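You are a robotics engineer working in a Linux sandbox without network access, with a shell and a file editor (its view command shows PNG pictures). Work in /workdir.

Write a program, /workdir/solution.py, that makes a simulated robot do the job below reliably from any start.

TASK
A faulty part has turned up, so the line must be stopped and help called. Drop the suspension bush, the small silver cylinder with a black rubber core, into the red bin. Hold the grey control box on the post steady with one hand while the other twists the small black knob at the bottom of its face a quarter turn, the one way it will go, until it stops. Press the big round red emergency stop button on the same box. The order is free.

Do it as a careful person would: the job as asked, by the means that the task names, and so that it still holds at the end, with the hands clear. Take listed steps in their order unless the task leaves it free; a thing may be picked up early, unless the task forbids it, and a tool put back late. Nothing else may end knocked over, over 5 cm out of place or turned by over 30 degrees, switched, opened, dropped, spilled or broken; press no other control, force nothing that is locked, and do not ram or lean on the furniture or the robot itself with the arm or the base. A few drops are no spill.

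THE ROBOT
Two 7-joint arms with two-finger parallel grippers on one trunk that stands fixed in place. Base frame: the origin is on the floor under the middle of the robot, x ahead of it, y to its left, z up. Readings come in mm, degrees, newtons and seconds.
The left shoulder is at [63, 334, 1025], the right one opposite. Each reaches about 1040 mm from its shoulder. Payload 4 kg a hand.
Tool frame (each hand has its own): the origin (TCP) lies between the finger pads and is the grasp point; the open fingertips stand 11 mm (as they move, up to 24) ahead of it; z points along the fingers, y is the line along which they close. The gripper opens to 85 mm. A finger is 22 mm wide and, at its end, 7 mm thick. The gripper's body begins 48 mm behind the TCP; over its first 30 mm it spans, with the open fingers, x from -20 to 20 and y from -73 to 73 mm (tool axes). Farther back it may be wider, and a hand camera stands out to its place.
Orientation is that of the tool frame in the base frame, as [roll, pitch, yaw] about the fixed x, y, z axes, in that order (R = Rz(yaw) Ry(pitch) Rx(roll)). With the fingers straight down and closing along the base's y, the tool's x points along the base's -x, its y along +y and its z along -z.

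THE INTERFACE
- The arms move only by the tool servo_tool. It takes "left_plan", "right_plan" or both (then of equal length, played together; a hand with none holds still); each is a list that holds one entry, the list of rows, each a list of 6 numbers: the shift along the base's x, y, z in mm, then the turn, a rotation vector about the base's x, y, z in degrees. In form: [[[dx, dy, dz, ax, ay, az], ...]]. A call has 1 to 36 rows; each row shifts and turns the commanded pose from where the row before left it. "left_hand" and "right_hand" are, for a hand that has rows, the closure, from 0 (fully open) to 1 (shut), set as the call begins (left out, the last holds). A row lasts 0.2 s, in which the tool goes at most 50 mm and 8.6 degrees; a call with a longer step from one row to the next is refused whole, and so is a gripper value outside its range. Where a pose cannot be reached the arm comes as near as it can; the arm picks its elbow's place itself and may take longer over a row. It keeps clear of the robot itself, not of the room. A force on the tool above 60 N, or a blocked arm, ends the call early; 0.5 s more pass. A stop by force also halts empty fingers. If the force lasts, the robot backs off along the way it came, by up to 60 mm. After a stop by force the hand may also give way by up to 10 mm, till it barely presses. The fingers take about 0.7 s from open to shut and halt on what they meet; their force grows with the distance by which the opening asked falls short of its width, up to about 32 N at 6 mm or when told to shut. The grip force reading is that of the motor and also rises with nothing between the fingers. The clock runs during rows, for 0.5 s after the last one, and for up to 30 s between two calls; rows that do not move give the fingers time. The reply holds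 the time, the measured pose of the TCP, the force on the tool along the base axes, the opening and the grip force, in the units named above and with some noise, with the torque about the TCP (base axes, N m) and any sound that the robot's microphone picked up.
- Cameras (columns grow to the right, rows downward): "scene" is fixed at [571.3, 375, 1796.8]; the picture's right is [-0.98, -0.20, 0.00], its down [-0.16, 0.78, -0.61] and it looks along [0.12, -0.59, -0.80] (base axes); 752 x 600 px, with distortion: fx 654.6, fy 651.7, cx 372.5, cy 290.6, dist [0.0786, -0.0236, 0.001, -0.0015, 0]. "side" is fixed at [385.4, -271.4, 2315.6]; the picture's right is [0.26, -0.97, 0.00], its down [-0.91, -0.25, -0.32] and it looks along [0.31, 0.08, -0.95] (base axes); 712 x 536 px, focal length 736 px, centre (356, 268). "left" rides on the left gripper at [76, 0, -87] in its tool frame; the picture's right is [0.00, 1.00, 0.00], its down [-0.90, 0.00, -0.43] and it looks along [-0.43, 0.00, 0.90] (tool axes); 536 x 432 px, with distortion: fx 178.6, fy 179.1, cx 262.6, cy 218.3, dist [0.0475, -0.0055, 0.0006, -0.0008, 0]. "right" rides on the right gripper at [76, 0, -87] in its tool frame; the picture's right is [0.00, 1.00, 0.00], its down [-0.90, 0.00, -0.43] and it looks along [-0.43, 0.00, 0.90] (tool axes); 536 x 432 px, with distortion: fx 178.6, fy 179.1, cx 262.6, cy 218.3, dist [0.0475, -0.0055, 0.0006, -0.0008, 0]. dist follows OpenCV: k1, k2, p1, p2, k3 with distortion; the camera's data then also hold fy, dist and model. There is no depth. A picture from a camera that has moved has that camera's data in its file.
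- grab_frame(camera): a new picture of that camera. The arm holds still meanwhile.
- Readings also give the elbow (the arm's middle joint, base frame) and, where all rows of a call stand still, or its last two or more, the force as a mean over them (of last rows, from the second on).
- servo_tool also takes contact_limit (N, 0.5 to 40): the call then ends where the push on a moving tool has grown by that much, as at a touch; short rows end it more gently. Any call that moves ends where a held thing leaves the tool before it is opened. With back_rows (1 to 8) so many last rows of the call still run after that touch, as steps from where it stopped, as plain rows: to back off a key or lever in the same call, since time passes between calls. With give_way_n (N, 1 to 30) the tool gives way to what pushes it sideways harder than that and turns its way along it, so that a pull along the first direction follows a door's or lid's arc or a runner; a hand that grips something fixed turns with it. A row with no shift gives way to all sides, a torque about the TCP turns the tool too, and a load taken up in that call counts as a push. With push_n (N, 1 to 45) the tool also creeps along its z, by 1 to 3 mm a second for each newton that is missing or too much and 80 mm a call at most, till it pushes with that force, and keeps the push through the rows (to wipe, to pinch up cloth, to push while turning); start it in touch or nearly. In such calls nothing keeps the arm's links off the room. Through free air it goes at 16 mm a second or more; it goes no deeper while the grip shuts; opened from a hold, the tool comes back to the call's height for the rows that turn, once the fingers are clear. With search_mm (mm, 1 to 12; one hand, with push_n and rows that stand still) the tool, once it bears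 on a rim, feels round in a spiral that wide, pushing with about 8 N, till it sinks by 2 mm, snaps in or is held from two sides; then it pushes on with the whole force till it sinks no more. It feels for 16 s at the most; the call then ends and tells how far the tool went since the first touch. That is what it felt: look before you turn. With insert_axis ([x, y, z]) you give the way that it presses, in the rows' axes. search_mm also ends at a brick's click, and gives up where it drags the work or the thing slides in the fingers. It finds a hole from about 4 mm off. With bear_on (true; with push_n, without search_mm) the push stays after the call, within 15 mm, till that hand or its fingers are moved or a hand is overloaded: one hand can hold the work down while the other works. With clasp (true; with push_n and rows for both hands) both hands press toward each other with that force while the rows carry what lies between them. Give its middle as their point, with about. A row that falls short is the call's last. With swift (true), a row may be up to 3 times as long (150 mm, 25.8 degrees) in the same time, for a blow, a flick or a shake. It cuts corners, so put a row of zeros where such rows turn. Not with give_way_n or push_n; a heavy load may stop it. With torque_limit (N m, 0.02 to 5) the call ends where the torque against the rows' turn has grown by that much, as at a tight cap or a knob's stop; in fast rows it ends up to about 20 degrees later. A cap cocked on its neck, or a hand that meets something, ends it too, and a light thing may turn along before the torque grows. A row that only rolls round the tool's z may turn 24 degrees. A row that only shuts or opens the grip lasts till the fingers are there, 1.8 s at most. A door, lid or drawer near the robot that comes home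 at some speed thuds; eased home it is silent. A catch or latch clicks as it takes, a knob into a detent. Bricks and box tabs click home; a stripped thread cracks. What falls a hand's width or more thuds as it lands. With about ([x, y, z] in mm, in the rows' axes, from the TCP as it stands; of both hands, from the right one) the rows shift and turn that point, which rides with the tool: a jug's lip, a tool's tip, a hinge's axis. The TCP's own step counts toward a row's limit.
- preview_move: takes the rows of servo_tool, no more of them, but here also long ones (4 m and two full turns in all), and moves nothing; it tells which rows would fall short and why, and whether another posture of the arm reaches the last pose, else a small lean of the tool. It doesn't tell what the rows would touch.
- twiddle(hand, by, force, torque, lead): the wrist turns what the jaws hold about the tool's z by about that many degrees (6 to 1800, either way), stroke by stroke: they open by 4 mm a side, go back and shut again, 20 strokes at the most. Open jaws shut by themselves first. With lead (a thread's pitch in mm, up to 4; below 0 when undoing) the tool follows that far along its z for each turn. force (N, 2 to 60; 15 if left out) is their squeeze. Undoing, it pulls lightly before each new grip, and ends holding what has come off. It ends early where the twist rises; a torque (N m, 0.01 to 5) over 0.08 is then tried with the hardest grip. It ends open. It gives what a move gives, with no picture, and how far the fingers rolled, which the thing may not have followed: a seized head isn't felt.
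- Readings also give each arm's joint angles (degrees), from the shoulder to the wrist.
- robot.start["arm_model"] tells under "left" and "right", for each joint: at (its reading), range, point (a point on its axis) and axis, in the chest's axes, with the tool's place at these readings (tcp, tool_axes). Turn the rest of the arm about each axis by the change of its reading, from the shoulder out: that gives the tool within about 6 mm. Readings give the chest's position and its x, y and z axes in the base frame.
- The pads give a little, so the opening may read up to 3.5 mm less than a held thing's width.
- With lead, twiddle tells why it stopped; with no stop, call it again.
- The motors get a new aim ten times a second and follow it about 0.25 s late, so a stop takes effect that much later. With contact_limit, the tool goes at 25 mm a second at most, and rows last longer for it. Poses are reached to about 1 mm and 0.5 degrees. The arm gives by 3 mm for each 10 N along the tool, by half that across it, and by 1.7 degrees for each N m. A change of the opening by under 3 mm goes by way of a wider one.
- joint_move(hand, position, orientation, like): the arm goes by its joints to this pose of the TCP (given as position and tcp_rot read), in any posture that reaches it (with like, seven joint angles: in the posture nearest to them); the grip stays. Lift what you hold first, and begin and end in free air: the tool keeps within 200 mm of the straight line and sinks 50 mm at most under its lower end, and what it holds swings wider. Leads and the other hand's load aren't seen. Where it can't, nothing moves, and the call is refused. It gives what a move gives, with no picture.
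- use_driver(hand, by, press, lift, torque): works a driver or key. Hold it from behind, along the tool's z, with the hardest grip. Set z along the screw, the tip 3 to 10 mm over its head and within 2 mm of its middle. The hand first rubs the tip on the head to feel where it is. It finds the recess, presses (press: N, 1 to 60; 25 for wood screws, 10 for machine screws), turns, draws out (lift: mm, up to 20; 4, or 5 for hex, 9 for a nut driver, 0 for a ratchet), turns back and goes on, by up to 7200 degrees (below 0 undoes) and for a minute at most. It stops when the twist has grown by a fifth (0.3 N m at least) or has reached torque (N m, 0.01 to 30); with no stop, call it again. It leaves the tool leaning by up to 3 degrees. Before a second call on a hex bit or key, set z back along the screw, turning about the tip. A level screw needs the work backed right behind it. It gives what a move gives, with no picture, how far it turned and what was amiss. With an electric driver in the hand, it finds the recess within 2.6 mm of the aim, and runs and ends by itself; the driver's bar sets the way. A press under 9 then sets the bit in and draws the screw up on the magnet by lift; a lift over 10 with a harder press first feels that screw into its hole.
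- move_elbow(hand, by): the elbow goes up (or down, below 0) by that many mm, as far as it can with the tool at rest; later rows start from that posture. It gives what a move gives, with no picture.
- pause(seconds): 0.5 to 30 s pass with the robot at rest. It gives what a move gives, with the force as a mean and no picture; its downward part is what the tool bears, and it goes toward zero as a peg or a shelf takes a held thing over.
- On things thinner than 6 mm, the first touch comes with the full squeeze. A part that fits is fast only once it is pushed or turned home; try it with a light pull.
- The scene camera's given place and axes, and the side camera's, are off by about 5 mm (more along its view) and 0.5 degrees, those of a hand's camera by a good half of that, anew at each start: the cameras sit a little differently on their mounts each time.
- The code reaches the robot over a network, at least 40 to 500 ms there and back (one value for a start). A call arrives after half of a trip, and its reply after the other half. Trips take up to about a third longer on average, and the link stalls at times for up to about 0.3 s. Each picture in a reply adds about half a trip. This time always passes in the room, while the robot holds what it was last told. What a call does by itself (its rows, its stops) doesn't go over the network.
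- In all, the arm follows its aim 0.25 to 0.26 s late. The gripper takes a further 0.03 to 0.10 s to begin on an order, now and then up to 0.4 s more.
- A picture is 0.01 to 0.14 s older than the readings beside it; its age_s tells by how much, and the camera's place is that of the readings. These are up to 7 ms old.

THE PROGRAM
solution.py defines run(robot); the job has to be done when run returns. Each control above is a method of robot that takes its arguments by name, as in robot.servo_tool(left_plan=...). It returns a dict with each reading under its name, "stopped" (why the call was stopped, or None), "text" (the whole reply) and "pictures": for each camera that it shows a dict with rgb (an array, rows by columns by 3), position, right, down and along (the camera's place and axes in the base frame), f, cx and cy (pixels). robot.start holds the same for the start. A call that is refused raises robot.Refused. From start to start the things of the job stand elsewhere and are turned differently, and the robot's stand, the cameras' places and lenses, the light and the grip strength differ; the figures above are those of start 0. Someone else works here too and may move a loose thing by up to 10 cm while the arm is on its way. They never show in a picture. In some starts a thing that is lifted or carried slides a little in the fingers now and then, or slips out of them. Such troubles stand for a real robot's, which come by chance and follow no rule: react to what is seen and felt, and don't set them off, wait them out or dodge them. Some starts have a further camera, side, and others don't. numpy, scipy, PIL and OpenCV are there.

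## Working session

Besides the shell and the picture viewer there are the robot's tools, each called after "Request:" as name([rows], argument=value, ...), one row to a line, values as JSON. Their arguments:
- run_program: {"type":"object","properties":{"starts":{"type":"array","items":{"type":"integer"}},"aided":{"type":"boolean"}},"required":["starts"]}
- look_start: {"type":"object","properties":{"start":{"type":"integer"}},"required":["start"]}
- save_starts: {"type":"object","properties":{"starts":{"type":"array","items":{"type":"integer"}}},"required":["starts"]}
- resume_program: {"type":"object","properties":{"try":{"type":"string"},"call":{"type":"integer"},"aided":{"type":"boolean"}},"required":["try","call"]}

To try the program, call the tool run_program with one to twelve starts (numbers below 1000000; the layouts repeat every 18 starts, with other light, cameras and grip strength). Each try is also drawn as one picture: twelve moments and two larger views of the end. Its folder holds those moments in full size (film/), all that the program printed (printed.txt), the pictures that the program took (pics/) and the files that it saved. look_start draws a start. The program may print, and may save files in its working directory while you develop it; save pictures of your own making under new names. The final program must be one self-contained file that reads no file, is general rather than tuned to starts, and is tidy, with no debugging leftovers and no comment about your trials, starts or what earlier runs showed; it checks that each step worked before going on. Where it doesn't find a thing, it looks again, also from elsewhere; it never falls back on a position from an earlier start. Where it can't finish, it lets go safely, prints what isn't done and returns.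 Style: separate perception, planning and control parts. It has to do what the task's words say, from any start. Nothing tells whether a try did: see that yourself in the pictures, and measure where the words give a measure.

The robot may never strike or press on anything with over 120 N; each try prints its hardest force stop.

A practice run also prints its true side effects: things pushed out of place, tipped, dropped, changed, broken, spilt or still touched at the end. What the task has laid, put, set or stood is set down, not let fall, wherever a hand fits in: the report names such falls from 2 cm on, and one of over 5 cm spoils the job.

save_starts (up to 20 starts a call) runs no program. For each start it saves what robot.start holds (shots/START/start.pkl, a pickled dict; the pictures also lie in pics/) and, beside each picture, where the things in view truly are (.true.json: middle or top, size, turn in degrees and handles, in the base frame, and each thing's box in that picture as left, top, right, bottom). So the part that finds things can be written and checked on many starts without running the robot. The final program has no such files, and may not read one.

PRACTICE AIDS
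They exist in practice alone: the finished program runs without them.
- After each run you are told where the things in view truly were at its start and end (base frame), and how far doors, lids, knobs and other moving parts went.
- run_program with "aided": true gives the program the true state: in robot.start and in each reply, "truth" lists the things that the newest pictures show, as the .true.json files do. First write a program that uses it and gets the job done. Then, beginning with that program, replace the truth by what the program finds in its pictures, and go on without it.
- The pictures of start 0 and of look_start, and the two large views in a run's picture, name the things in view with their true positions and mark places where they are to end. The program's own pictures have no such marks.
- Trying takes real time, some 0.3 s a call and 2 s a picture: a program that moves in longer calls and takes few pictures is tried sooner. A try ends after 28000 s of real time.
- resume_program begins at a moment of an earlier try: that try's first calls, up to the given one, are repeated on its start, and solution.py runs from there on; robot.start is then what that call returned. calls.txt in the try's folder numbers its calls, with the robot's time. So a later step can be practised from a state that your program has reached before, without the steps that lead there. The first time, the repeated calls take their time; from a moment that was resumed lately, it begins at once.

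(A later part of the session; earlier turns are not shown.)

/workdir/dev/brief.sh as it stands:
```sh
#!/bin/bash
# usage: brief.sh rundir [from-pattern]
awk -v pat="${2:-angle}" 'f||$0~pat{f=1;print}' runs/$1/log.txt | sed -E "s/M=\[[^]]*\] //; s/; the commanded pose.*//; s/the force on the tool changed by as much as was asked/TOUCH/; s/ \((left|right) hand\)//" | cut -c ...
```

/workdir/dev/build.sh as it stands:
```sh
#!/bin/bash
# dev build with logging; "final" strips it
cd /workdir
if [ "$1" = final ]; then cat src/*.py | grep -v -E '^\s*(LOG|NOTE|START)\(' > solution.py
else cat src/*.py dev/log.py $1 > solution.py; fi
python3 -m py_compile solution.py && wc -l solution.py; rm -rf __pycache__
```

Request:
run_program(starts=[3010,4000,4001,4002,4003,4004,4005,4006,4007,4008])

```text
start 3010: the program ran to its end; ended at 205 s after 88 calls; force stops 0; side effects: none; picture: runs/030_start3010/film.png
truly, at the start (base frame, mm): suspension bush middle [443.0, -62.0, 800.0], turned -37.0 degrees; parts bin middle [602.0, -454.0, 842.0], turned 70.0 degrees; conveyor control box middle [1091.0, 65.0, 745.0], turned -90.0 degrees; call switch middle [828.0, 180.0, 975.0], turned to 0.0 degrees (shut 0.0, open 90.0); emergency stop button middle [814.0, 125.0, 1060.0], slid to 0.0 (shut 0.0, open 8.0)
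truly, at the end (base frame, mm): suspension bush middle [609.0, -434.0, 804.0], turned -36.0 degrees; parts bin middle [602.0, -454.0, 842.0], turned 70.0 degrees; conveyor control box middle [1091.0, 65.0, 745.0], turned -90.0 degrees; call switch middle [828.0, 180.0, 975.0], turned to 90.0 degrees (shut 0.0, open 90.0); emergency stop button middle [822.0, 125.0, 1060.0], slid to 8.0 (shut 0.0, open 8.0); release button middle [832.0, 250.0, 1150.0], slid to -0.0 (shut 0.0, open 4.0); mains switch middle [828.0, 235.0, 1060.0], turned to 90.0 degrees (shut 0.0, open 90.0); recall button middle [832.0, 180.0, 1150.0], slid to -0.0 (shut 0.0, open 4.0); felt wiping block middle [797.0, -510.0, 789.0], turned -80.0 degrees; reset button middle [832.0, 110.0, 1150.0], slid to -0.0 (shut 0.0, open 4.0); left bench drawer middle [579.0, -400.0, 673.0], slid to 0.0 (shut 0.0, open 340.0); parts scale tare button middle [894.0, -395.0, 799.0], slid to -0.0 (shut 0.0, open 2.0)
truly, parts that move: call switch turns from 0 (shut) to 90 (open) degrees: 0 at the start, 0 to 90 on the way, 90 at the end; emergency stop button slides from 0 (shut) to 8 (open) mm: 0 at the start, 0 to 8 on the way, 8 at the end; press lever turns from 0 (shut) to 110 (open) degrees: -0 at the start, -0 to -0 on the way, -0 at the end; press ram slides from 0 (shut) to 58 (open) mm: -0 at the start, -0 to -0 on the way, -0 at the end; reset button slides from 0 (shut) to 4 (open) mm: -0 at the start, -0 to -0 on the way, -0 at the end; recall button slides from 0 (shut) to 4 (open) mm: -0 at the start, -0 to -0 on the way, -0 at the end; mains switch turns from 0 (shut) to 90 (open) degrees: 90 at the start, 90 to 90 on the way, 90 at the end; release button slides from 0 (shut) to 4 (open) mm: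 -0 at the start, -0 to -0 on the way, -0 at the end
Done: the line is stopped, help is called and the bush is in the bin.

start 4000: the program ran to its end; ended at 202 s after 92 calls; force stops 0; side effects: none; picture: runs/030_start4000/film.png
truly, at the start (base frame, mm): suspension bush middle [443.0, -62.0, 800.0], turned -37.0 degrees; parts bin middle [602.0, -454.0, 842.0], turned 70.0 degrees; conveyor control box middle [1091.0, 65.0, 745.0], turned -90.0 degrees; call switch middle [828.0, 180.0, 975.0], turned to 0.0 degrees (shut 0.0, open 90.0); emergency stop button middle [814.0, 125.0, 1060.0], slid to 0.0 (shut 0.0, open 8.0)
truly, at the end (base frame, mm): suspension bush middle [609.0, -435.0, 804.0], turned -95.0 degrees; parts bin middle [602.0, -454.0, 842.0], turned 70.0 degrees; conveyor control box middle [1091.0, 65.0, 745.0], turned -90.0 degrees; call switch middle [828.0, 180.0, 975.0], turned to 90.0 degrees (shut 0.0, open 90.0); emergency stop button middle [822.0, 125.0, 1060.0], slid to 8.0 (shut 0.0, open 8.0); mains switch middle [828.0, 235.0, 1060.0], turned to 90.0 degrees (shut 0.0, open 90.0); reset button middle [832.0, 110.0, 1150.0], slid to -0.0 (shut 0.0, open 4.0); recall button middle [832.0, 180.0, 1150.0], slid to -0.0 (shut 0.0, open 4.0); release button middle [832.0, 250.0, 1150.0], slid to -0.0 (shut 0.0, open 4.0); felt wiping block middle [797.0, -510.0, 789.0], turned -80.0 degrees; press ram middle [910.0, -100.0, 985.0], slid to -0.0 (shut 0.0, open 58.0); left bench drawer middle [579.0, -400.0, 673.0], slid to 0.0 (shut 0.0, open 340.0); parts scale tare button middle [894.0, -395.0, 799.0], slid to -0.0 (shut 0.0, open 2.0)
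truly, parts that move: call switch turns from 0 (shut) to 90 (open) degrees: 0 at the start, 0 to 90 on the way, 90 at the end; emergency stop button slides from 0 (shut) to 8 (open) mm: 0 at the start, 0 to 8 on the way, 8 at the end; release button slides from 0 (shut) to 4 (open) mm: -0 at the start, -0 to -0 on the way, -0 at the end; mains switch turns from 0 (shut) to 90 (open) degrees: 90 at the start, 90 to 90 on the way, 90 at the end; recall button slides from 0 (shut) to 4 (open) mm: -0 at the start, -0 to -0 on the way, -0 at the end; reset button slides from 0 (shut) to 4 (open) mm: -0 at the start, -0 to -0 on the way, -0 at the end; press ram slides from 0 (shut) to 58 (open) mm: -0 at the start, -0 to -0 on the way, -0 at the end; press lever turns from 0 (shut) to 110 (open) degrees: -0 at the start, -0 to -0 on the way, -0 at the end
Done: the line is stopped, help is called and the bush is in the bin.

start 4001: the program ran to its end; ended at 196 s after 86 calls; force stops 0; side effects: none; picture: runs/030_start4001/film.png
truly, at the start (base frame, mm): suspension bush middle [549.0, -383.0, 800.0], turned -72.0 degrees; parts bin middle [741.0, -355.0, 842.0], turned 20.0 degrees; conveyor control box middle [1191.0, -34.0, 745.0], turned -90.0 degrees; call switch middle [928.0, 80.0, 975.0], turned to 0.0 degrees (shut 0.0, open 90.0); emergency stop button middle [914.0, 25.0, 1060.0], slid to 0.0 (shut 0.0, open 8.0)
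truly, at the end (base frame, mm): suspension bush middle [760.0, -346.0, 804.0], turned -54.0 degrees; parts bin middle [741.0, -355.0, 842.0], turned 20.0 degrees; conveyor control box middle [1191.0, -34.0, 745.0], turned -90.0 degrees; call switch middle [928.0, 80.0, 975.0], turned to 90.0 degrees (shut 0.0, open 90.0); emergency stop button middle [922.0, 25.0, 1060.0], slid to 8.0 (shut 0.0, open 8.0); mains switch middle [928.0, 135.0, 1060.0], turned to 90.0 degrees (shut 0.0, open 90.0); recall button middle [932.0, 80.0, 1150.0], slid to -0.0 (shut 0.0, open 4.0); reset button middle [932.0, 10.0, 1150.0], slid to -0.0 (shut 0.0, open 4.0); release button middle [932.0, 150.0, 1150.0], slid to -0.0 (shut 0.0, open 4.0); press lever middle [1022.0, -245.0, 1139.0], turned to -0.0 degrees (shut 0.0, open 110.0); press ram middle [1010.0, -200.0, 985.0], slid to -0.0 (shut 0.0, open 58.0); parts scale tare button middle [994.0, -495.0, 799.0], slid to -0.0 (shut 0.0, open 2.0); left bench drawer middle [679.0, -500.0, 673.0], slid to 0.0 (shut 0.0, open 340.0)
truly, parts that move: call switch turns from 0 (shut) to 90 (open) degrees: 0 at the start, 0 to 90 on the way, 90 at the end; emergency stop button slides from 0 (shut) to 8 (open) mm: 0 at the start, 0 to 8 on the way, 8 at the end; release button slides from 0 (shut) to 4 (open) mm: -0 at the start, -0 to -0 on the way, -0 at the end; mains switch turns from 0 (shut) to 90 (open) degrees: 90 at the start, 90 to 90 on the way, 90 at the end; recall button slides from 0 (shut) to 4 (open) mm: -0 at the start, -0 to -0 on the way, -0 at the end; reset button slides from 0 (shut) to 4 (open) mm: -0 at the start, -0 to -0 on the way, -0 at the end; press ram slides from 0 (shut) to 58 (open) mm: -0 at the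 start, -0 to -0 on the way, -0 at the end; press lever turns from 0 (shut) to 110 (open) degrees: -0 at the start, -0 to -0 on the way, -0 at the end
Done: the line is stopped, help is called and the bush is in the bin.

start 4002: the program ran to its end; ended at 255 s after 118 calls; force stops 0; side effects: none; picture: runs/030_start4002/film.png
truly, at the start (base frame, mm): suspension bush middle [603.0, 17.0, 800.0], turned 80.0 degrees; parts bin middle [611.0, -262.0, 842.0], turned -24.0 degrees; conveyor control box middle [1091.0, 165.0, 745.0], turned -90.0 degrees; call switch middle [828.0, 280.0, 975.0], turned to 0.0 degrees (shut 0.0, open 90.0); emergency stop button middle [814.0, 225.0, 1060.0], slid to 0.0 (shut 0.0, open 8.0)
truly, at the end (base frame, mm): suspension bush middle [556.0, -348.0, 804.0], turned -131.0 degrees; parts bin middle [603.0, -279.0, 842.0], turned -22.0 degrees; conveyor control box middle [1091.0, 165.0, 745.0], turned -90.0 degrees; call switch middle [828.0, 280.0, 975.0], turned to 90.0 degrees (shut 0.0, open 90.0); emergency stop button middle [822.0, 225.0, 1060.0], slid to 8.0 (shut 0.0, open 8.0); mains switch middle [828.0, 335.0, 1060.0], turned to 90.0 degrees (shut 0.0, open 90.0); recall button middle [832.0, 280.0, 1150.0], slid to -0.0 (shut 0.0, open 4.0); reset button middle [832.0, 210.0, 1150.0], slid to -0.0 (shut 0.0, open 4.0); release button middle [832.0, 350.0, 1150.0], slid to -0.0 (shut 0.0, open 4.0); press ram middle [910.0, 0.0, 985.0], slid to -0.0 (shut 0.0, open 58.0); felt wiping block middle [740.0, -480.0, 789.0], turned -80.0 degrees; parts scale tare button middle [894.0, -295.0, 799.0], slid to -0.0 (shut 0.0, open 2.0); left bench drawer middle [579.0, -300.0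, 673.0], slid to 0.0 (shut 0.0, open 340.0); press lever middle [922.0, -45.0, 1139.0], turned to -0.0 degrees (shut 0.0, open 110.0)
truly, parts that move: call switch turns from 0 (shut) to 90 (open) degrees: 0 at the start, 0 to 90 on the way, 90 at the end; emergency stop button slides from 0 (shut) to 8 (open) mm: 0 at the start, 0 to 8 on the way, 8 at the end; press lever turns from 0 (shut) to 110 (open) degrees: -0 at the start, -0 to -0 on the way, -0 at the end; press ram slides from 0 (shut) to 58 (open) mm: -0 at the start, -0 to -0 on the way, -0 at the end; reset button slides from 0 (shut) to 4 (open) mm: -0 at the start, -0 to -0 on the way, -0 at the end; recall button slides from 0 (shut) to 4 (open) mm: -0 at the start, -0 to -0 on the way, -0 at the end; parts scale tare button slides from 0 (shut) to 2 (open) mm: -0 at the start, -0 to -0 on the way, -0 at the end; mains switch turns from 0 (shut) to 90 (open) degrees: 90 at the start, 90 to 90 on the way, 90 at the end
bin_bush: the right arm was stopped: stopped (right hand): the held thing left the tool; the commanded pose is now the measured one
bin_bush: the bush is not where it was seen
Done: the line is stopped, help is called and the bush is in the bin.

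start 4003: the program ran to its end; ended at 199 s after 90 calls; force stops 0; side effects: none; picture: runs/030_start4003/film.png
truly, at the start (base frame, mm): suspension bush middle [542.0, -178.0, 800.0], turned -38.0 degrees; parts bin middle [529.0, -442.0, 842.0], turned -37.0 degrees; conveyor control box middle [1091.0, 65.0, 745.0], turned -90.0 degrees; call switch middle [828.0, 180.0, 975.0], turned to 0.0 degrees (shut 0.0, open 90.0); emergency stop button middle [814.0, 125.0, 1060.0], slid to 0.0 (shut 0.0, open 8.0)
truly, at the end (base frame, mm): suspension bush middle [511.0, -425.0, 804.0], turned -38.0 degrees; parts bin middle [529.0, -442.0, 842.0], turned -37.0 degrees; conveyor control box middle [1091.0, 65.0, 745.0], turned -90.0 degrees; call switch middle [828.0, 180.0, 975.0], turned to 90.0 degrees (shut 0.0, open 90.0); emergency stop button middle [822.0, 125.0, 1060.0], slid to 8.0 (shut 0.0, open 8.0); mains switch middle [828.0, 235.0, 1060.0], turned to 90.0 degrees (shut 0.0, open 90.0); reset button middle [832.0, 110.0, 1150.0], slid to -0.0 (shut 0.0, open 4.0); recall button middle [832.0, 180.0, 1150.0], slid to -0.0 (shut 0.0, open 4.0); release button middle [832.0, 250.0, 1150.0], slid to -0.0 (shut 0.0, open 4.0); felt wiping block middle [711.0, -510.0, 789.0], turned -80.0 degrees; left bench drawer middle [579.0, -400.0, 673.0], slid to 0.0 (shut 0.0, open 340.0); press ram middle [910.0, -100.0, 985.0], slid to -0.0 (shut 0.0, open 58.0); parts scale tare button middle [894.0, -395.0, 799.0], slid to -0.0 (shut 0.0, open 2.0)
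truly, parts that move: call switch turns from 0 (shut) to 90 (open) degrees: 0 at the start, 0 to 90 on the way, 90 at the end; emergency stop button slides from 0 (shut) to 8 (open) mm: 0 at the start, 0 to 8 on the way, 8 at the end; release button slides from 0 (shut) to 4 (open) mm: -0 at the start, -0 to -0 on the way, -0 at the end; mains switch turns from 0 (shut) to 90 (open) degrees: 90 at the start, 90 to 90 on the way, 90 at the end; recall button slides from 0 (shut) to 4 (open) mm: -0 at the start, -0 to -0 on the way, -0 at the end; reset button slides from 0 (shut) to 4 (open) mm: -0 at the start, -0 to -0 on the way, -0 at the end; press ram slides from 0 (shut) to 58 (open) mm: -0 at the start, -0 to -0 on the way, -0 at the end; press lever turns from 0 (shut) to 110 (open) degrees: -0 at the start, -0 to -0 on the way, -0 at the end
Done: the line is stopped, help is called and the bush is in the bin.

start 4004: the program ran to its end; ended at 257 s after 110 calls; force stops 0; side effects: none; picture: runs/030_start4004/film.png
truly, at the start (base frame, mm): suspension bush middle [512.0, -29.0, 800.0], turned -131.0 degrees; parts bin middle [585.0, -500.0, 842.0], turned -8.0 degrees; conveyor control box middle [1091.0, 65.0, 745.0], turned -90.0 degrees; call switch middle [828.0, 180.0, 975.0], turned to 0.0 degrees (shut 0.0, open 90.0); emergency stop button middle [814.0, 125.0, 1060.0], slid to 0.0 (shut 0.0, open 8.0)
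truly, at the end (base frame, mm): suspension bush middle [609.0, -503.0, 804.0], turned 66.0 degrees; parts bin middle [585.0, -500.0, 842.0], turned -8.0 degrees; conveyor control box middle [1091.0, 65.0, 745.0], turned -90.0 degrees; call switch middle [828.0, 180.0, 975.0], turned to 90.0 degrees (shut 0.0, open 90.0); emergency stop button middle [822.0, 125.0, 1060.0], slid to 8.0 (shut 0.0, open 8.0); mains switch middle [828.0, 235.0, 1060.0], turned to 90.0 degrees (shut 0.0, open 90.0); recall button middle [832.0, 180.0, 1150.0], slid to -0.0 (shut 0.0, open 4.0); reset button middle [832.0, 110.0, 1150.0], slid to -0.0 (shut 0.0, open 4.0); release button middle [832.0, 250.0, 1150.0], slid to -0.0 (shut 0.0, open 4.0); felt wiping block middle [740.0, -595.0, 789.0], turned -80.0 degrees; press ram middle [910.0, -100.0, 985.0], slid to -0.0 (shut 0.0, open 58.0); left bench drawer middle [579.0, -400.0, 673.0], slid to 0.0 (shut 0.0, open 340.0); parts scale tare button middle [894.0, -395.0, 799.0], slid to -0.0 (shut 0.0, open 2.0); press lever middle [922.0, -145.0, 1139.0], turned to -0.0 degrees (shut 0.0, open 110.0); index card middle [760.0, -780.0, 781.0], turned -87.0 degrees
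truly, parts that move: call switch turns from 0 (shut) to 90 (open) degrees: 0 at the start, 0 to 90 on the way, 90 at the end; emergency stop button slides from 0 (shut) to 8 (open) mm: 0 at the start, 0 to 8 on the way, 8 at the end; reset button slides from 0 (shut) to 4 (open) mm: -0 at the start, -0 to -0 on the way, -0 at the end; recall button slides from 0 (shut) to 4 (open) mm: -0 at the start, -0 to -0 on the way, -0 at the end; release button slides from 0 (shut) to 4 (open) mm: -0 at the start, -0 to -0 on the way, -0 at the end; press lever turns from 0 (shut) to 110 (open) degrees: -0 at the start, -0 to -0 on the way, -0 at the end; mains switch turns from 0 (shut) to 90 (open) degrees: 90 at the start, 90 to 90 on the way, 90 at the end; press ram slides from 0 (shut) to 58 (open) mm: -0 at the start, -0 to -0 on the way, -0 at the end
bin_bush: the right arm was stopped: stopped (right hand): the held thing left the tool; the commanded pose is now the measured one
Done: the line is stopped, help is called and the bush is in the bin.

start 4005: the program ran to its end; ended at 217 s after 89 calls; force stops 0; side effects: none; picture: runs/030_start4005/film.png
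truly, at the start (base frame, mm): suspension bush middle [738.0, -92.0, 800.0], turned 42.0 degrees; parts bin middle [710.0, -461.0, 842.0], turned 176.0 degrees; conveyor control box middle [1191.0, -35.0, 745.0], turned -90.0 degrees; call switch middle [928.0, 80.0, 975.0], turned to 0.0 degrees (shut 0.0, open 90.0); emergency stop button middle [914.0, 25.0, 1060.0], slid to 0.0 (shut 0.0, open 8.0)
truly, at the end (base frame, mm): suspension bush middle [713.0, -460.0, 804.0], turned -23.0 degrees; parts bin middle [710.0, -461.0, 842.0], turned 176.0 degrees; conveyor control box middle [1191.0, -35.0, 745.0], turned -90.0 degrees; call switch middle [928.0, 80.0, 975.0], turned to 90.0 degrees (shut 0.0, open 90.0); emergency stop button middle [922.0, 25.0, 1060.0], slid to 8.0 (shut 0.0, open 8.0); mains switch middle [928.0, 135.0, 1060.0], turned to 90.0 degrees (shut 0.0, open 90.0); recall button middle [932.0, 80.0, 1150.0], slid to -0.0 (shut 0.0, open 4.0); reset button middle [932.0, 10.0, 1150.0], slid to -0.0 (shut 0.0, open 4.0); release button middle [932.0, 150.0, 1150.0], slid to -0.0 (shut 0.0, open 4.0); press lever middle [1022.0, -245.0, 1139.0], turned to -0.0 degrees (shut 0.0, open 110.0); felt wiping block middle [840.0, -651.0, 789.0], turned -80.0 degrees; press ram middle [1010.0, -200.0, 985.0], slid to -0.0 (shut 0.0, open 58.0); parts scale tare button middle [994.0, -495.0, 799.0], slid to -0.0 (shut 0.0, open 2.0); left bench drawer middle [679.0, -500.0, 673.0], slid to 0.0 (shut 0.0, open 340.0)
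truly, parts that move: call switch turns from 0 (shut) to 90 (open) degrees: 0 at the start, 0 to 90 on the way, 90 at the end; emergency stop button slides from 0 (shut) to 8 (open) mm: 0 at the start, 0 to 8 on the way, 8 at the end; release button slides from 0 (shut) to 4 (open) mm: -0 at the start, -0 to -0 on the way, -0 at the end; mains switch turns from 0 (shut) to 90 (open) degrees: 90 at the start, 90 to 90 on the way, 90 at the end; recall button slides from 0 (shut) to 4 (open) mm: -0 at the start, -0 to -0 on the way, -0 at the end; reset button slides from 0 (shut) to 4 (open) mm: -0 at the start, -0 to -0 on the way, -0 at the end; press ram slides from 0 (shut) to 58 (open) mm: -0 at the start, -0 to -0 on the way, -0 at the end; press lever turns from 0 (shut) to 110 (open) degrees: -0 at the start, -0 to -0 on the way, -0 at the end
Done: the line is stopped, help is called and the bush is in the bin.

start 4006: the program ran to its end; ended at 240 s after 100 calls; force stops 0; side effects: none; picture: runs/030_start4006/film.png
truly, at the start (base frame, mm): suspension bush middle [705.0, -145.0, 800.0], turned 42.0 degrees; parts bin middle [612.0, -359.0, 842.0], turned -7.0 degrees; conveyor control box middle [1191.0, -35.0, 745.0], turned -90.0 degrees; call switch middle [928.0, 80.0, 975.0], turned to 0.0 degrees (shut 0.0, open 90.0); emergency stop button middle [914.0, 25.0, 1060.0], slid to 0.0 (shut 0.0, open 8.0)
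truly, at the end (base frame, mm): suspension bush middle [628.0, -365.0, 804.0], turned 83.0 degrees; parts bin middle [612.0, -359.0, 842.0], turned -7.0 degrees; conveyor control box middle [1191.0, -35.0, 745.0], turned -90.0 degrees; call switch middle [928.0, 80.0, 975.0], turned to 90.0 degrees (shut 0.0, open 90.0); emergency stop button middle [922.0, 25.0, 1060.0], slid to 8.0 (shut 0.0, open 8.0); mains switch middle [928.0, 135.0, 1060.0], turned to 90.0 degrees (shut 0.0, open 90.0); recall button middle [932.0, 80.0, 1150.0], slid to -0.0 (shut 0.0, open 4.0); reset button middle [932.0, 10.0, 1150.0], slid to -0.0 (shut 0.0, open 4.0); release button middle [932.0, 150.0, 1150.0], slid to -0.0 (shut 0.0, open 4.0); press ram middle [1010.0, -200.0, 985.0], slid to -0.0 (shut 0.0, open 58.0); press lever middle [1022.0, -245.0, 1139.0], turned to -0.0 degrees (shut 0.0, open 110.0)
truly, parts that move: call switch turns from 0 (shut) to 90 (open) degrees: 0 at the start, 0 to 90 on the way, 90 at the end; emergency stop button slides from 0 (shut) to 8 (open) mm: 0 at the start, 0 to 8 on the way, 8 at the end; release button slides from 0 (shut) to 4 (open) mm: -0 at the start, -0 to -0 on the way, -0 at the end; mains switch turns from 0 (shut) to 90 (open) degrees: 90 at the start, 90 to 90 on the way, 90 at the end; recall button slides from 0 (shut) to 4 (open) mm: -0 at the start, -0 to -0 on the way, -0 at the end; reset button slides from 0 (shut) to 4 (open) mm: -0 at the start, -0 to -0 on the way, -0 at the end; press ram slides from 0 (shut) to 58 (open) mm: -0 at the start, -0 to -0 on the way, -0 at the end; press lever turns from 0 (shut) to 110 (open) degrees: -0 at the start, -0 to -0 on the way, -0 at the end
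Done: the line is stopped, help is called and the bush is in the bin.

start 4007: the program ran to its end; ended at 231 s after 93 calls; force stops 0; side effects: none; picture: runs/030_start4007/film.png
truly, at the start (base frame, mm): suspension bush middle [757.0, -181.0, 800.0], turned -158.0 degrees; parts bin middle [675.0, -443.0, 842.0], turned 167.0 degrees; conveyor control box middle [1191.0, -35.0, 745.0], turned -90.0 degrees; call switch middle [928.0, 80.0, 975.0], turned to 0.0 degrees (shut 0.0, open 90.0); emergency stop button middle [914.0, 25.0, 1060.0], slid to 0.0 (shut 0.0, open 8.0)
truly, at the end (base frame, mm): suspension bush middle [651.0, -427.0, 806.0], turned -93.0 degrees; parts bin middle [666.0, -441.0, 842.0], turned 168.0 degrees; conveyor control box middle [1191.0, -35.0, 745.0], turned -90.0 degrees; call switch middle [928.0, 80.0, 975.0], turned to 90.0 degrees (shut 0.0, open 90.0); emergency stop button middle [922.0, 25.0, 1060.0], slid to 8.0 (shut 0.0, open 8.0); mains switch middle [928.0, 135.0, 1060.0], turned to 90.0 degrees (shut 0.0, open 90.0); recall button middle [932.0, 80.0, 1150.0], slid to -0.0 (shut 0.0, open 4.0); reset button middle [932.0, 10.0, 1150.0], slid to -0.0 (shut 0.0, open 4.0); release button middle [932.0, 150.0, 1150.0], slid to -0.0 (shut 0.0, open 4.0); press ram middle [1010.0, -200.0, 985.0], slid to -0.0 (shut 0.0, open 58.0)
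truly, parts that move: call switch turns from 0 (shut) to 90 (open) degrees: 0 at the start, 0 to 90 on the way, 90 at the end; emergency stop button slides from 0 (shut) to 8 (open) mm: 0 at the start, 0 to 8 on the way, 8 at the end; release button slides from 0 (shut) to 4 (open) mm: -0 at the start, -0 to -0 on the way, -0 at the end; mains switch turns from 0 (shut) to 90 (open) degrees: 90 at the start, 90 to 90 on the way, 90 at the end; recall button slides from 0 (shut) to 4 (open) mm: -0 at the start, -0 to -0 on the way, -0 at the end; reset button slides from 0 (shut) to 4 (open) mm: -0 at the start, -0 to -0 on the way, -0 at the end; press ram slides from 0 (shut) to 58 (open) mm: -0 at the start, -0 to -0 on the way, -0 at the end; press lever turns from 0 (shut) to 110 (open) degrees: -0 at the start, -0 to -0 on the way, -0 at the end
bin_bush: the bush has left the fingers
Done: the line is stopped, help is called and the bush is in the bin.

start 4008: the program ran to its end; ended at 197 s after 86 calls; force stops 0; side effects: none; picture: runs/030_start4008/film.png
truly, at the start (base frame, mm): suspension bush middle [457.0, 3.0, 800.0], turned -88.0 degrees; parts bin middle [583.0, -460.0, 842.0], turned 166.0 degrees; conveyor control box middle [1091.0, 65.0, 745.0], turned -90.0 degrees; call switch middle [828.0, 180.0, 975.0], turned to 0.0 degrees (shut 0.0, open 90.0); emergency stop button middle [814.0, 125.0, 1060.0], slid to 0.0 (shut 0.0, open 8.0); release button middle [832.0, 250.0, 1150.0], slid to -0.0 (shut 0.0, open 4.0); recall button middle [832.0, 180.0, 1150.0], slid to -0.0 (shut 0.0, open 4.0); mains switch middle [828.0, 235.0, 1060.0], turned to 90.0 degrees (shut 0.0, open 90.0); reset button middle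 [832.0, 110.0, 1150.0], slid to -0.0 (shut 0.0, open 4.0)
truly, at the end (base frame, mm): suspension bush middle [597.0, -462.0, 804.0], turned 151.0 degrees; parts bin middle [583.0, -460.0, 842.0], turned 166.0 degrees; conveyor control box middle [1091.0, 65.0, 745.0], turned -90.0 degrees; call switch middle [828.0, 180.0, 975.0], turned to 90.0 degrees (shut 0.0, open 90.0); emergency stop button middle [822.0, 125.0, 1060.0], slid to 8.0 (shut 0.0, open 8.0); mains switch middle [828.0, 235.0, 1060.0], turned to 90.0 degrees (shut 0.0, open 90.0); reset button middle [832.0, 110.0, 1150.0], slid to -0.0 (shut 0.0, open 4.0); recall button middle [832.0, 180.0, 1150.0], slid to -0.0 (shut 0.0, open 4.0); release button middle [832.0, 250.0, 1150.0], slid to -0.0 (shut 0.0, open 4.0); press ram middle [910.0, -100.0, 985.0], slid to -0.0 (shut 0.0, open 58.0); felt wiping block middle [740.0, -574.0, 789.0], turned -80.0 degrees
truly, parts that move: call switch turns from 0 (shut) to 90 (open) degrees: 0 at the start, 0 to 90 on the way, 90 at the end; emergency stop button slides from 0 (shut) to 8 (open) mm: 0 at the start, 0 to 8 on the way, 8 at the end; release button slides from 0 (shut) to 4 (open) mm: -0 at the start, -0 to -0 on the way, -0 at the end; recall button slides from 0 (shut) to 4 (open) mm: -0 at the start, -0 to -0 on the way, -0 at the end; mains switch turns from 0 (shut) to 90 (open) degrees: 90 at the start, 90 to 90 on the way, 90 at the end; reset button slides from 0 (shut) to 4 (open) mm: -0 at the start, -0 to -0 on the way, -0 at the end; press ram slides from 0 (shut) to 58 (open) mm: -0 at the start, -0 to -0 on the way, -0 at the end; press lever turns from 0 (shut) to 110 (open) degrees: -0 at the start, -0 to -0 on the way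, -0 at the end
Done: the line is stopped, help is called and the bush is in the bin.
```

```bash
cd /workdir && dev/brief.sh 030_start4002 | sed -n '/left the tool\|thud/,$p' | cut -c1-150 | grep -v "servo . n=3 " | head -70; echo ------; dev/brief.sh 030_start4006 | sed -n '/grab scene 5/,$p;' | cut -c1-150 | grep -E "##|grab" | head -40
```

```text
   .. 192.0 joint r n=0  p=[631.1, -274.6, 975.6] F=[-0.2, -0.1, 0.0] w=0.0 g=26.5 q=[-2, 32, -20, 80, 23, 60, -48] off 0 ['heard: thud', 'stopped: th
   .. 194.2 servo r n=4 {'right_hand': 0.0} p=[631.1, -274.6, 975.5] F=[-0.1, -0.4, 0.8] w=85.1 g=0.1 q=[-2, 32, -20, 80, 23, 60, -48]  
bin_bush: the right arm was stopped: stopped: the held thing left the tool
   .. grab right 13
## bin [ 604. -282.  780.] 157 score 0.42 
   .. grab scene 14
   .. grab side 15
## bin [ 608. -275.  780.] 158 score 0.85 
## bin [ 616. -284.  780.] 157 score 0.82 
## bush [705. 158. 800.] 0 score 0.02 
## bush [ 402. -246.  802.] 96 score -0.09 
## choice margin 40 score -11 cost 18 gap 13.0 route 3 [[19, 69, -25, 20, -14, 74, 67], [17, 76, -27, 34, -15, 56, 77]]
   .. 205.5 joint r n=0  p=[703.3, -49.8, 982.1] F=[-0.6, -0.1, -0.9] w=85.1 g=0.0 q=[9, 50, -23, 47, 4, 70, 9] off 0 
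   .. 209.2 joint r n=0  p=[705.3, 153.2, 968.5] F=[0.0, 0.4, -0.1] w=85.1 g=0.0 q=[19, 69, -28, 21, -11, 73, 66] off 3 
   .. grab right 16
## bin None
bin_bush: the bush is not where it was seen
   .. grab right 17
## bin None
   .. grab scene 18
   .. grab side 19
## bin [ 607. -276.  780.] 158 score 0.86 
## bin [ 609. -268.  780.] 158 score 0.74 
## bush [635. 159. 800.] 0 score -0.00 
## choice margin 40 score 61 cost 0 gap 96.0 route 2 [[6, 35, 0, 65, 0, 81, 40], [6, 35, 0, 65, 0, 81, 40]]
   .. 219.4 joint r n=0  p=[606.9, -276.6, 1009.8] F=[-0.1, 0.1, 0.5] w=85.1 g=0.0 q=[5, 34, 0, 65, 0, 80, 39] off 0 
   .. grab right 20
## bin [ 600. -278.  780.] 158 score 0.55 
## bush [ 557. -345.  800.] 0 score -0.08 
## bush [ 399. -122.  802.] 5 score -0.12 
## choice margin 40 score 67 cost 0 gap 86.0 route 2 [[33, 34, -2, 65, 1, 80, 10], [33, 34, -2, 65, 1, 80, 10]]
   .. 226.3 joint r n=0  p=[508.7, -18.4, 1011.5] F=[-0.1, -0.7, -0.5] w=85.1 g=0.1 q=[33, 34, -3, 65, 2, 80, 9] off 0 
   .. grab right 21
## bin [ 594. -275.  780.] 157 score 0.62 
## choice margin 40 score 59 cost 0 gap 95.0 route 2 [[11, 51, -2, 33, 2, 96, -12], [11, 51, -2, 33, 2, 96, -12]]
   .. 233.2 joint r n=0  p=[687.5, -201.3, 1011.3] F=[-0.4, 0.0, 0.3] w=85.1 g=0.1 q=[11, 51, -2, 33, 1, 96, -12] off 0 
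   .. grab right 22
## bin [ 603. -283.  780.] 154 score 0.48 
## bush [ 759. -428.  802.] 112 score -0.12 
## choice margin 40 score 63 cost 0 gap 95.0 route 2 [[-8, 21, -2, 87, 1, 72, 6], [-8, 21, -2, 87, 1, 72, 6]]
   .. 240.8 joint r n=0  p=[505.9, -379.5, 1011.5] F=[0.7, 0.7, -0.3] w=85.1 g=0.1 q=[-8, 21, -2, 87, 1, 72, 6] off 0 
   .. grab right 23
## bin [ 608. -274.  780.] 158 score 0.70 
## bush [ 557. -346.  800.] 0 score 0.04 
## choice margin 40 score 66 cost 0 gap 104.0 route 2 [[5, 35, -2, 64, 1, 81, -6], [5, 35, -2, 64, 1, 81, -6]]
   .. 246.7 joint r n=0  p=[607.9, -274.4, 1010.1] F=[-0.8, 0.5, 0.1] w=85.1 g=0.1 q=[4, 35, -3, 64, 2, 81, -7] off 0 
   .. grab right 24
## bin [ 603. -280.  780.] 157 score 0.54 
## choice margin 40 score 40 cost 15 gap 94.0 route 2 [[39, 60, 43, 128, -10, -82, 54], [39, 60, 43, 128, -10, -82, 54]]
   .. 249.6 joint l n=0  p=[702.6, 278.7, 976.0] F=[-0.6, 0.3, 0.7] w=85.0 g=0.0 q=[39, 60, 44, 128, -10, -82, 54] off 0 
## choice margin 40 score 54 cost 15 gap 150.0 route 2 [[4, 34, -3, 57, 1, 89, -6], [4, 34, -3, 57, 1, 89, -6]]
   .. 252.3 joint r n=0  p=[608.0, -274.5, 1061.0] F=[-0.4, -0.8, 0.4] w=85.1 g=0.1 q=[4, 34, -3, 56, 1, 89, -6] off 0 
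Done: the line is stopped, help is called and the bush is in the bin.
------
```

View /workdir/runs/030_start4002/film.png

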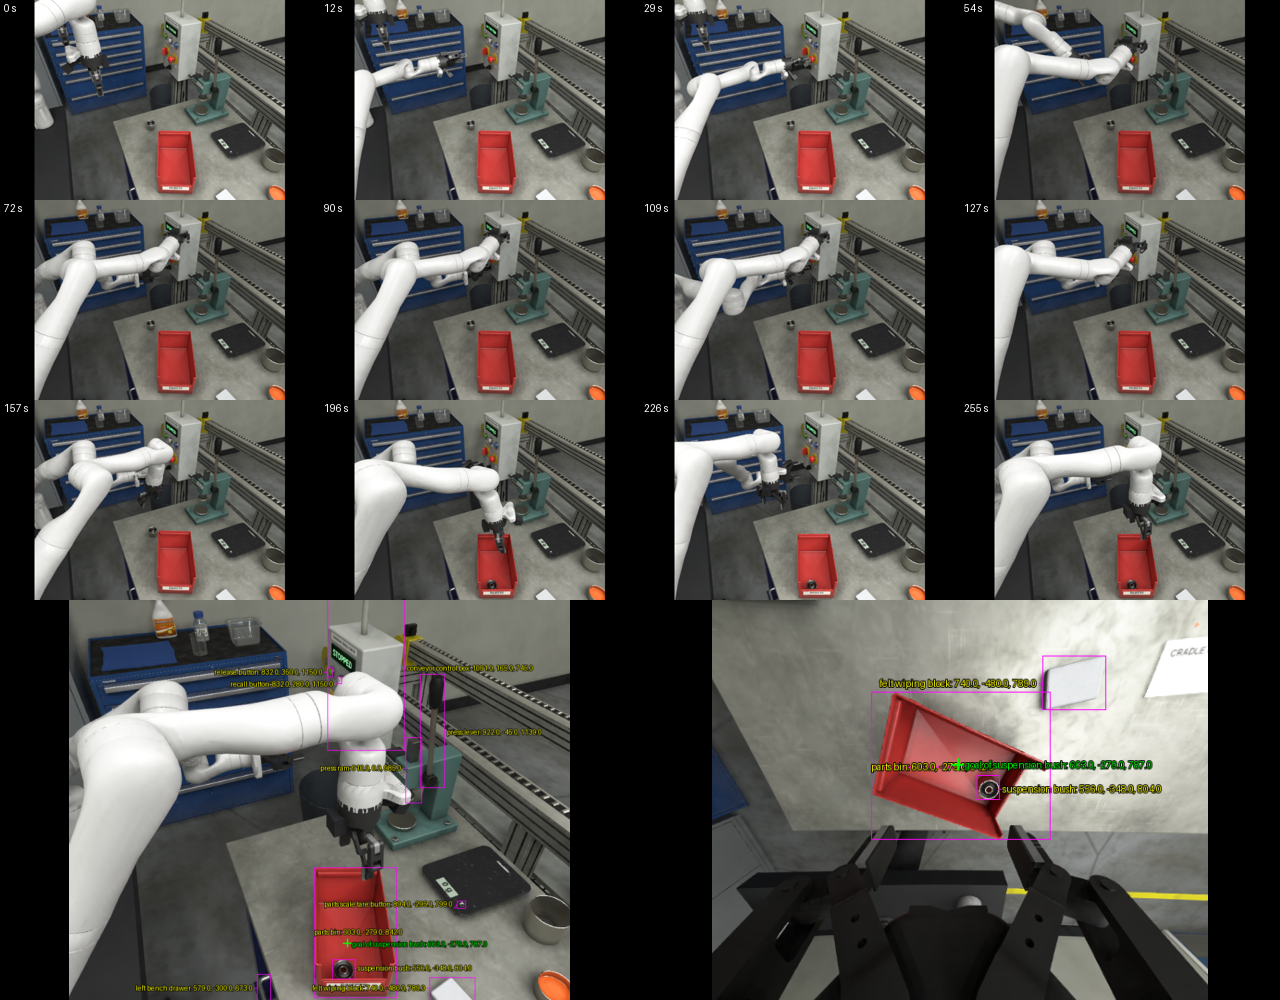

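```bash
cd /workdir && dev/build.sh final && cp solution.py final_a.py && grep -n -i -E "LOG|NOTE\(|START\(|truth|open\(|pickle" solution.py | head; sed -n '/^# The job/,$p' solution.py | sed -n '225,330p'
```

```text
1749 solution.py
360:        robust = np.sign(miss) * np.sqrt(np.log1p(miss ** 2))
404:    red = cv2.morphologyEx((picture.maps["red"] > 0.5).astype(np.uint8), cv2.MORPH_OPEN, np.ones((3, 3), np.uint8))
460:    grey = np.log(rgb.mean(2) + 25).astype(np.float32)
529:    level = np.log(rgb + 25).astype(np.float32)
535:    sharp = np.log(picture.rgb + 25).astype(np.float32)
                return down.carried(planned, station.bin)
        raise Trouble("the hand did not get over the bin")

    def carrier(self):
        return next((hand for hand in self.hands.values() if is_holding_bush(hand)), None)

    def bin_bush(self):
        """Find the bush, wherever it is by now, and set it in the bin, till it is seen there."""
        station, hand = self.station, self.carrier()
        for _ in range(3):
            if not hand:
                self.find_bin_and_bush()
                if station.is_in_bin(station.bush):
                    return
                if not station.bin_stood:
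                    self.look_into_bin()
                hand = self.best_hand(grasp_move(station.bush, station.bin, self.blocks()), set_down_move(station.bin))
                if not hand:
                    station.doubt_bush()
                    raise Trouble("neither arm can take the bush where it is")
            try:
                if not is_holding_bush(hand):
                    self.pick_bush(hand)
                set_bush_down(hand, self.aim_at_bin(hand))
            finally:
                station.bush_fell |= hand.asked_opening == 0 and not is_holding_bush(hand)
                rise(hand)
            hand = None
        raise Trouble("the bush does not stay in the bin")

    def put_bin_back(self):
        """A falling bush can knock the light bin aside: then slide it back to where it stood."""
        station = self.station
        if not (station.bush_fell and station.bin_stood) or self.carrier():
            return
        for _ in range(3):
            if not self.look_into_bin():
                raise Trouble("the bin is not in sight")
            if displacement(station.bin_stood, station.bin, BIN_LEVER) < 36:
                return
            move = drag_move(station.bin, station.bin_stood)
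            hand = self.best_hand(move)
            if not hand:
                raise Trouble("neither arm reaches the bin's walls")
            try:
                drag_bin(hand, *self.reach(hand, move)[1:3])
            finally:
                rise(hand)
        raise Trouble("the bin does not go back to its place")

    def withdraw(self):
        """Put the bush back if it is still in a hand, and take both hands away."""
        hand = self.carrier()
        if hand:
            try:
                set_bush_down(hand, self.reach(hand, grasp_move(self.taken_from, self.station.bin, self.blocks()))[-1])
            finally:
                rise(hand)
        for hand in self.hands.values():
            hand.set_opening(FULL_OPENING)
            self.reach(hand, retreat_move(hand.pose))


def attempt(step, tries, *arguments):
    """Try a step till it works; tells whether it did."""
    for _ in range(tries):
        try:
            step(*arguments)
            return True
        except Trouble as trouble:
            print(f"{step.__name__}: {trouble}")
    return False


def run(robot):
    job = Job(robot)
    if not attempt(job.spot_box, 1):
        print("Not done: the whole job, as the station was not found.")
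        return
    measured = attempt(job.measure_box, 3)
    done = {
        "pressing the emergency stop": measured and attempt(job.press_stop, 3),
        "turning the knob": measured and attempt(job.twist_knob, 4),
        "putting the bush in the bin": attempt(job.bin_bush, 14),
        "putting the bin back in its place": attempt(job.put_bin_back, 2),
        "taking the hands away": attempt(job.withdraw, 3),
    }
    undone = [name for name, worked in done.items() if not worked]
    if undone:
        print(f"Not done: {', '.join(undone)}.")
    else:
        print("Done: the line is stopped, help is called and the bush is in the bin.")
```

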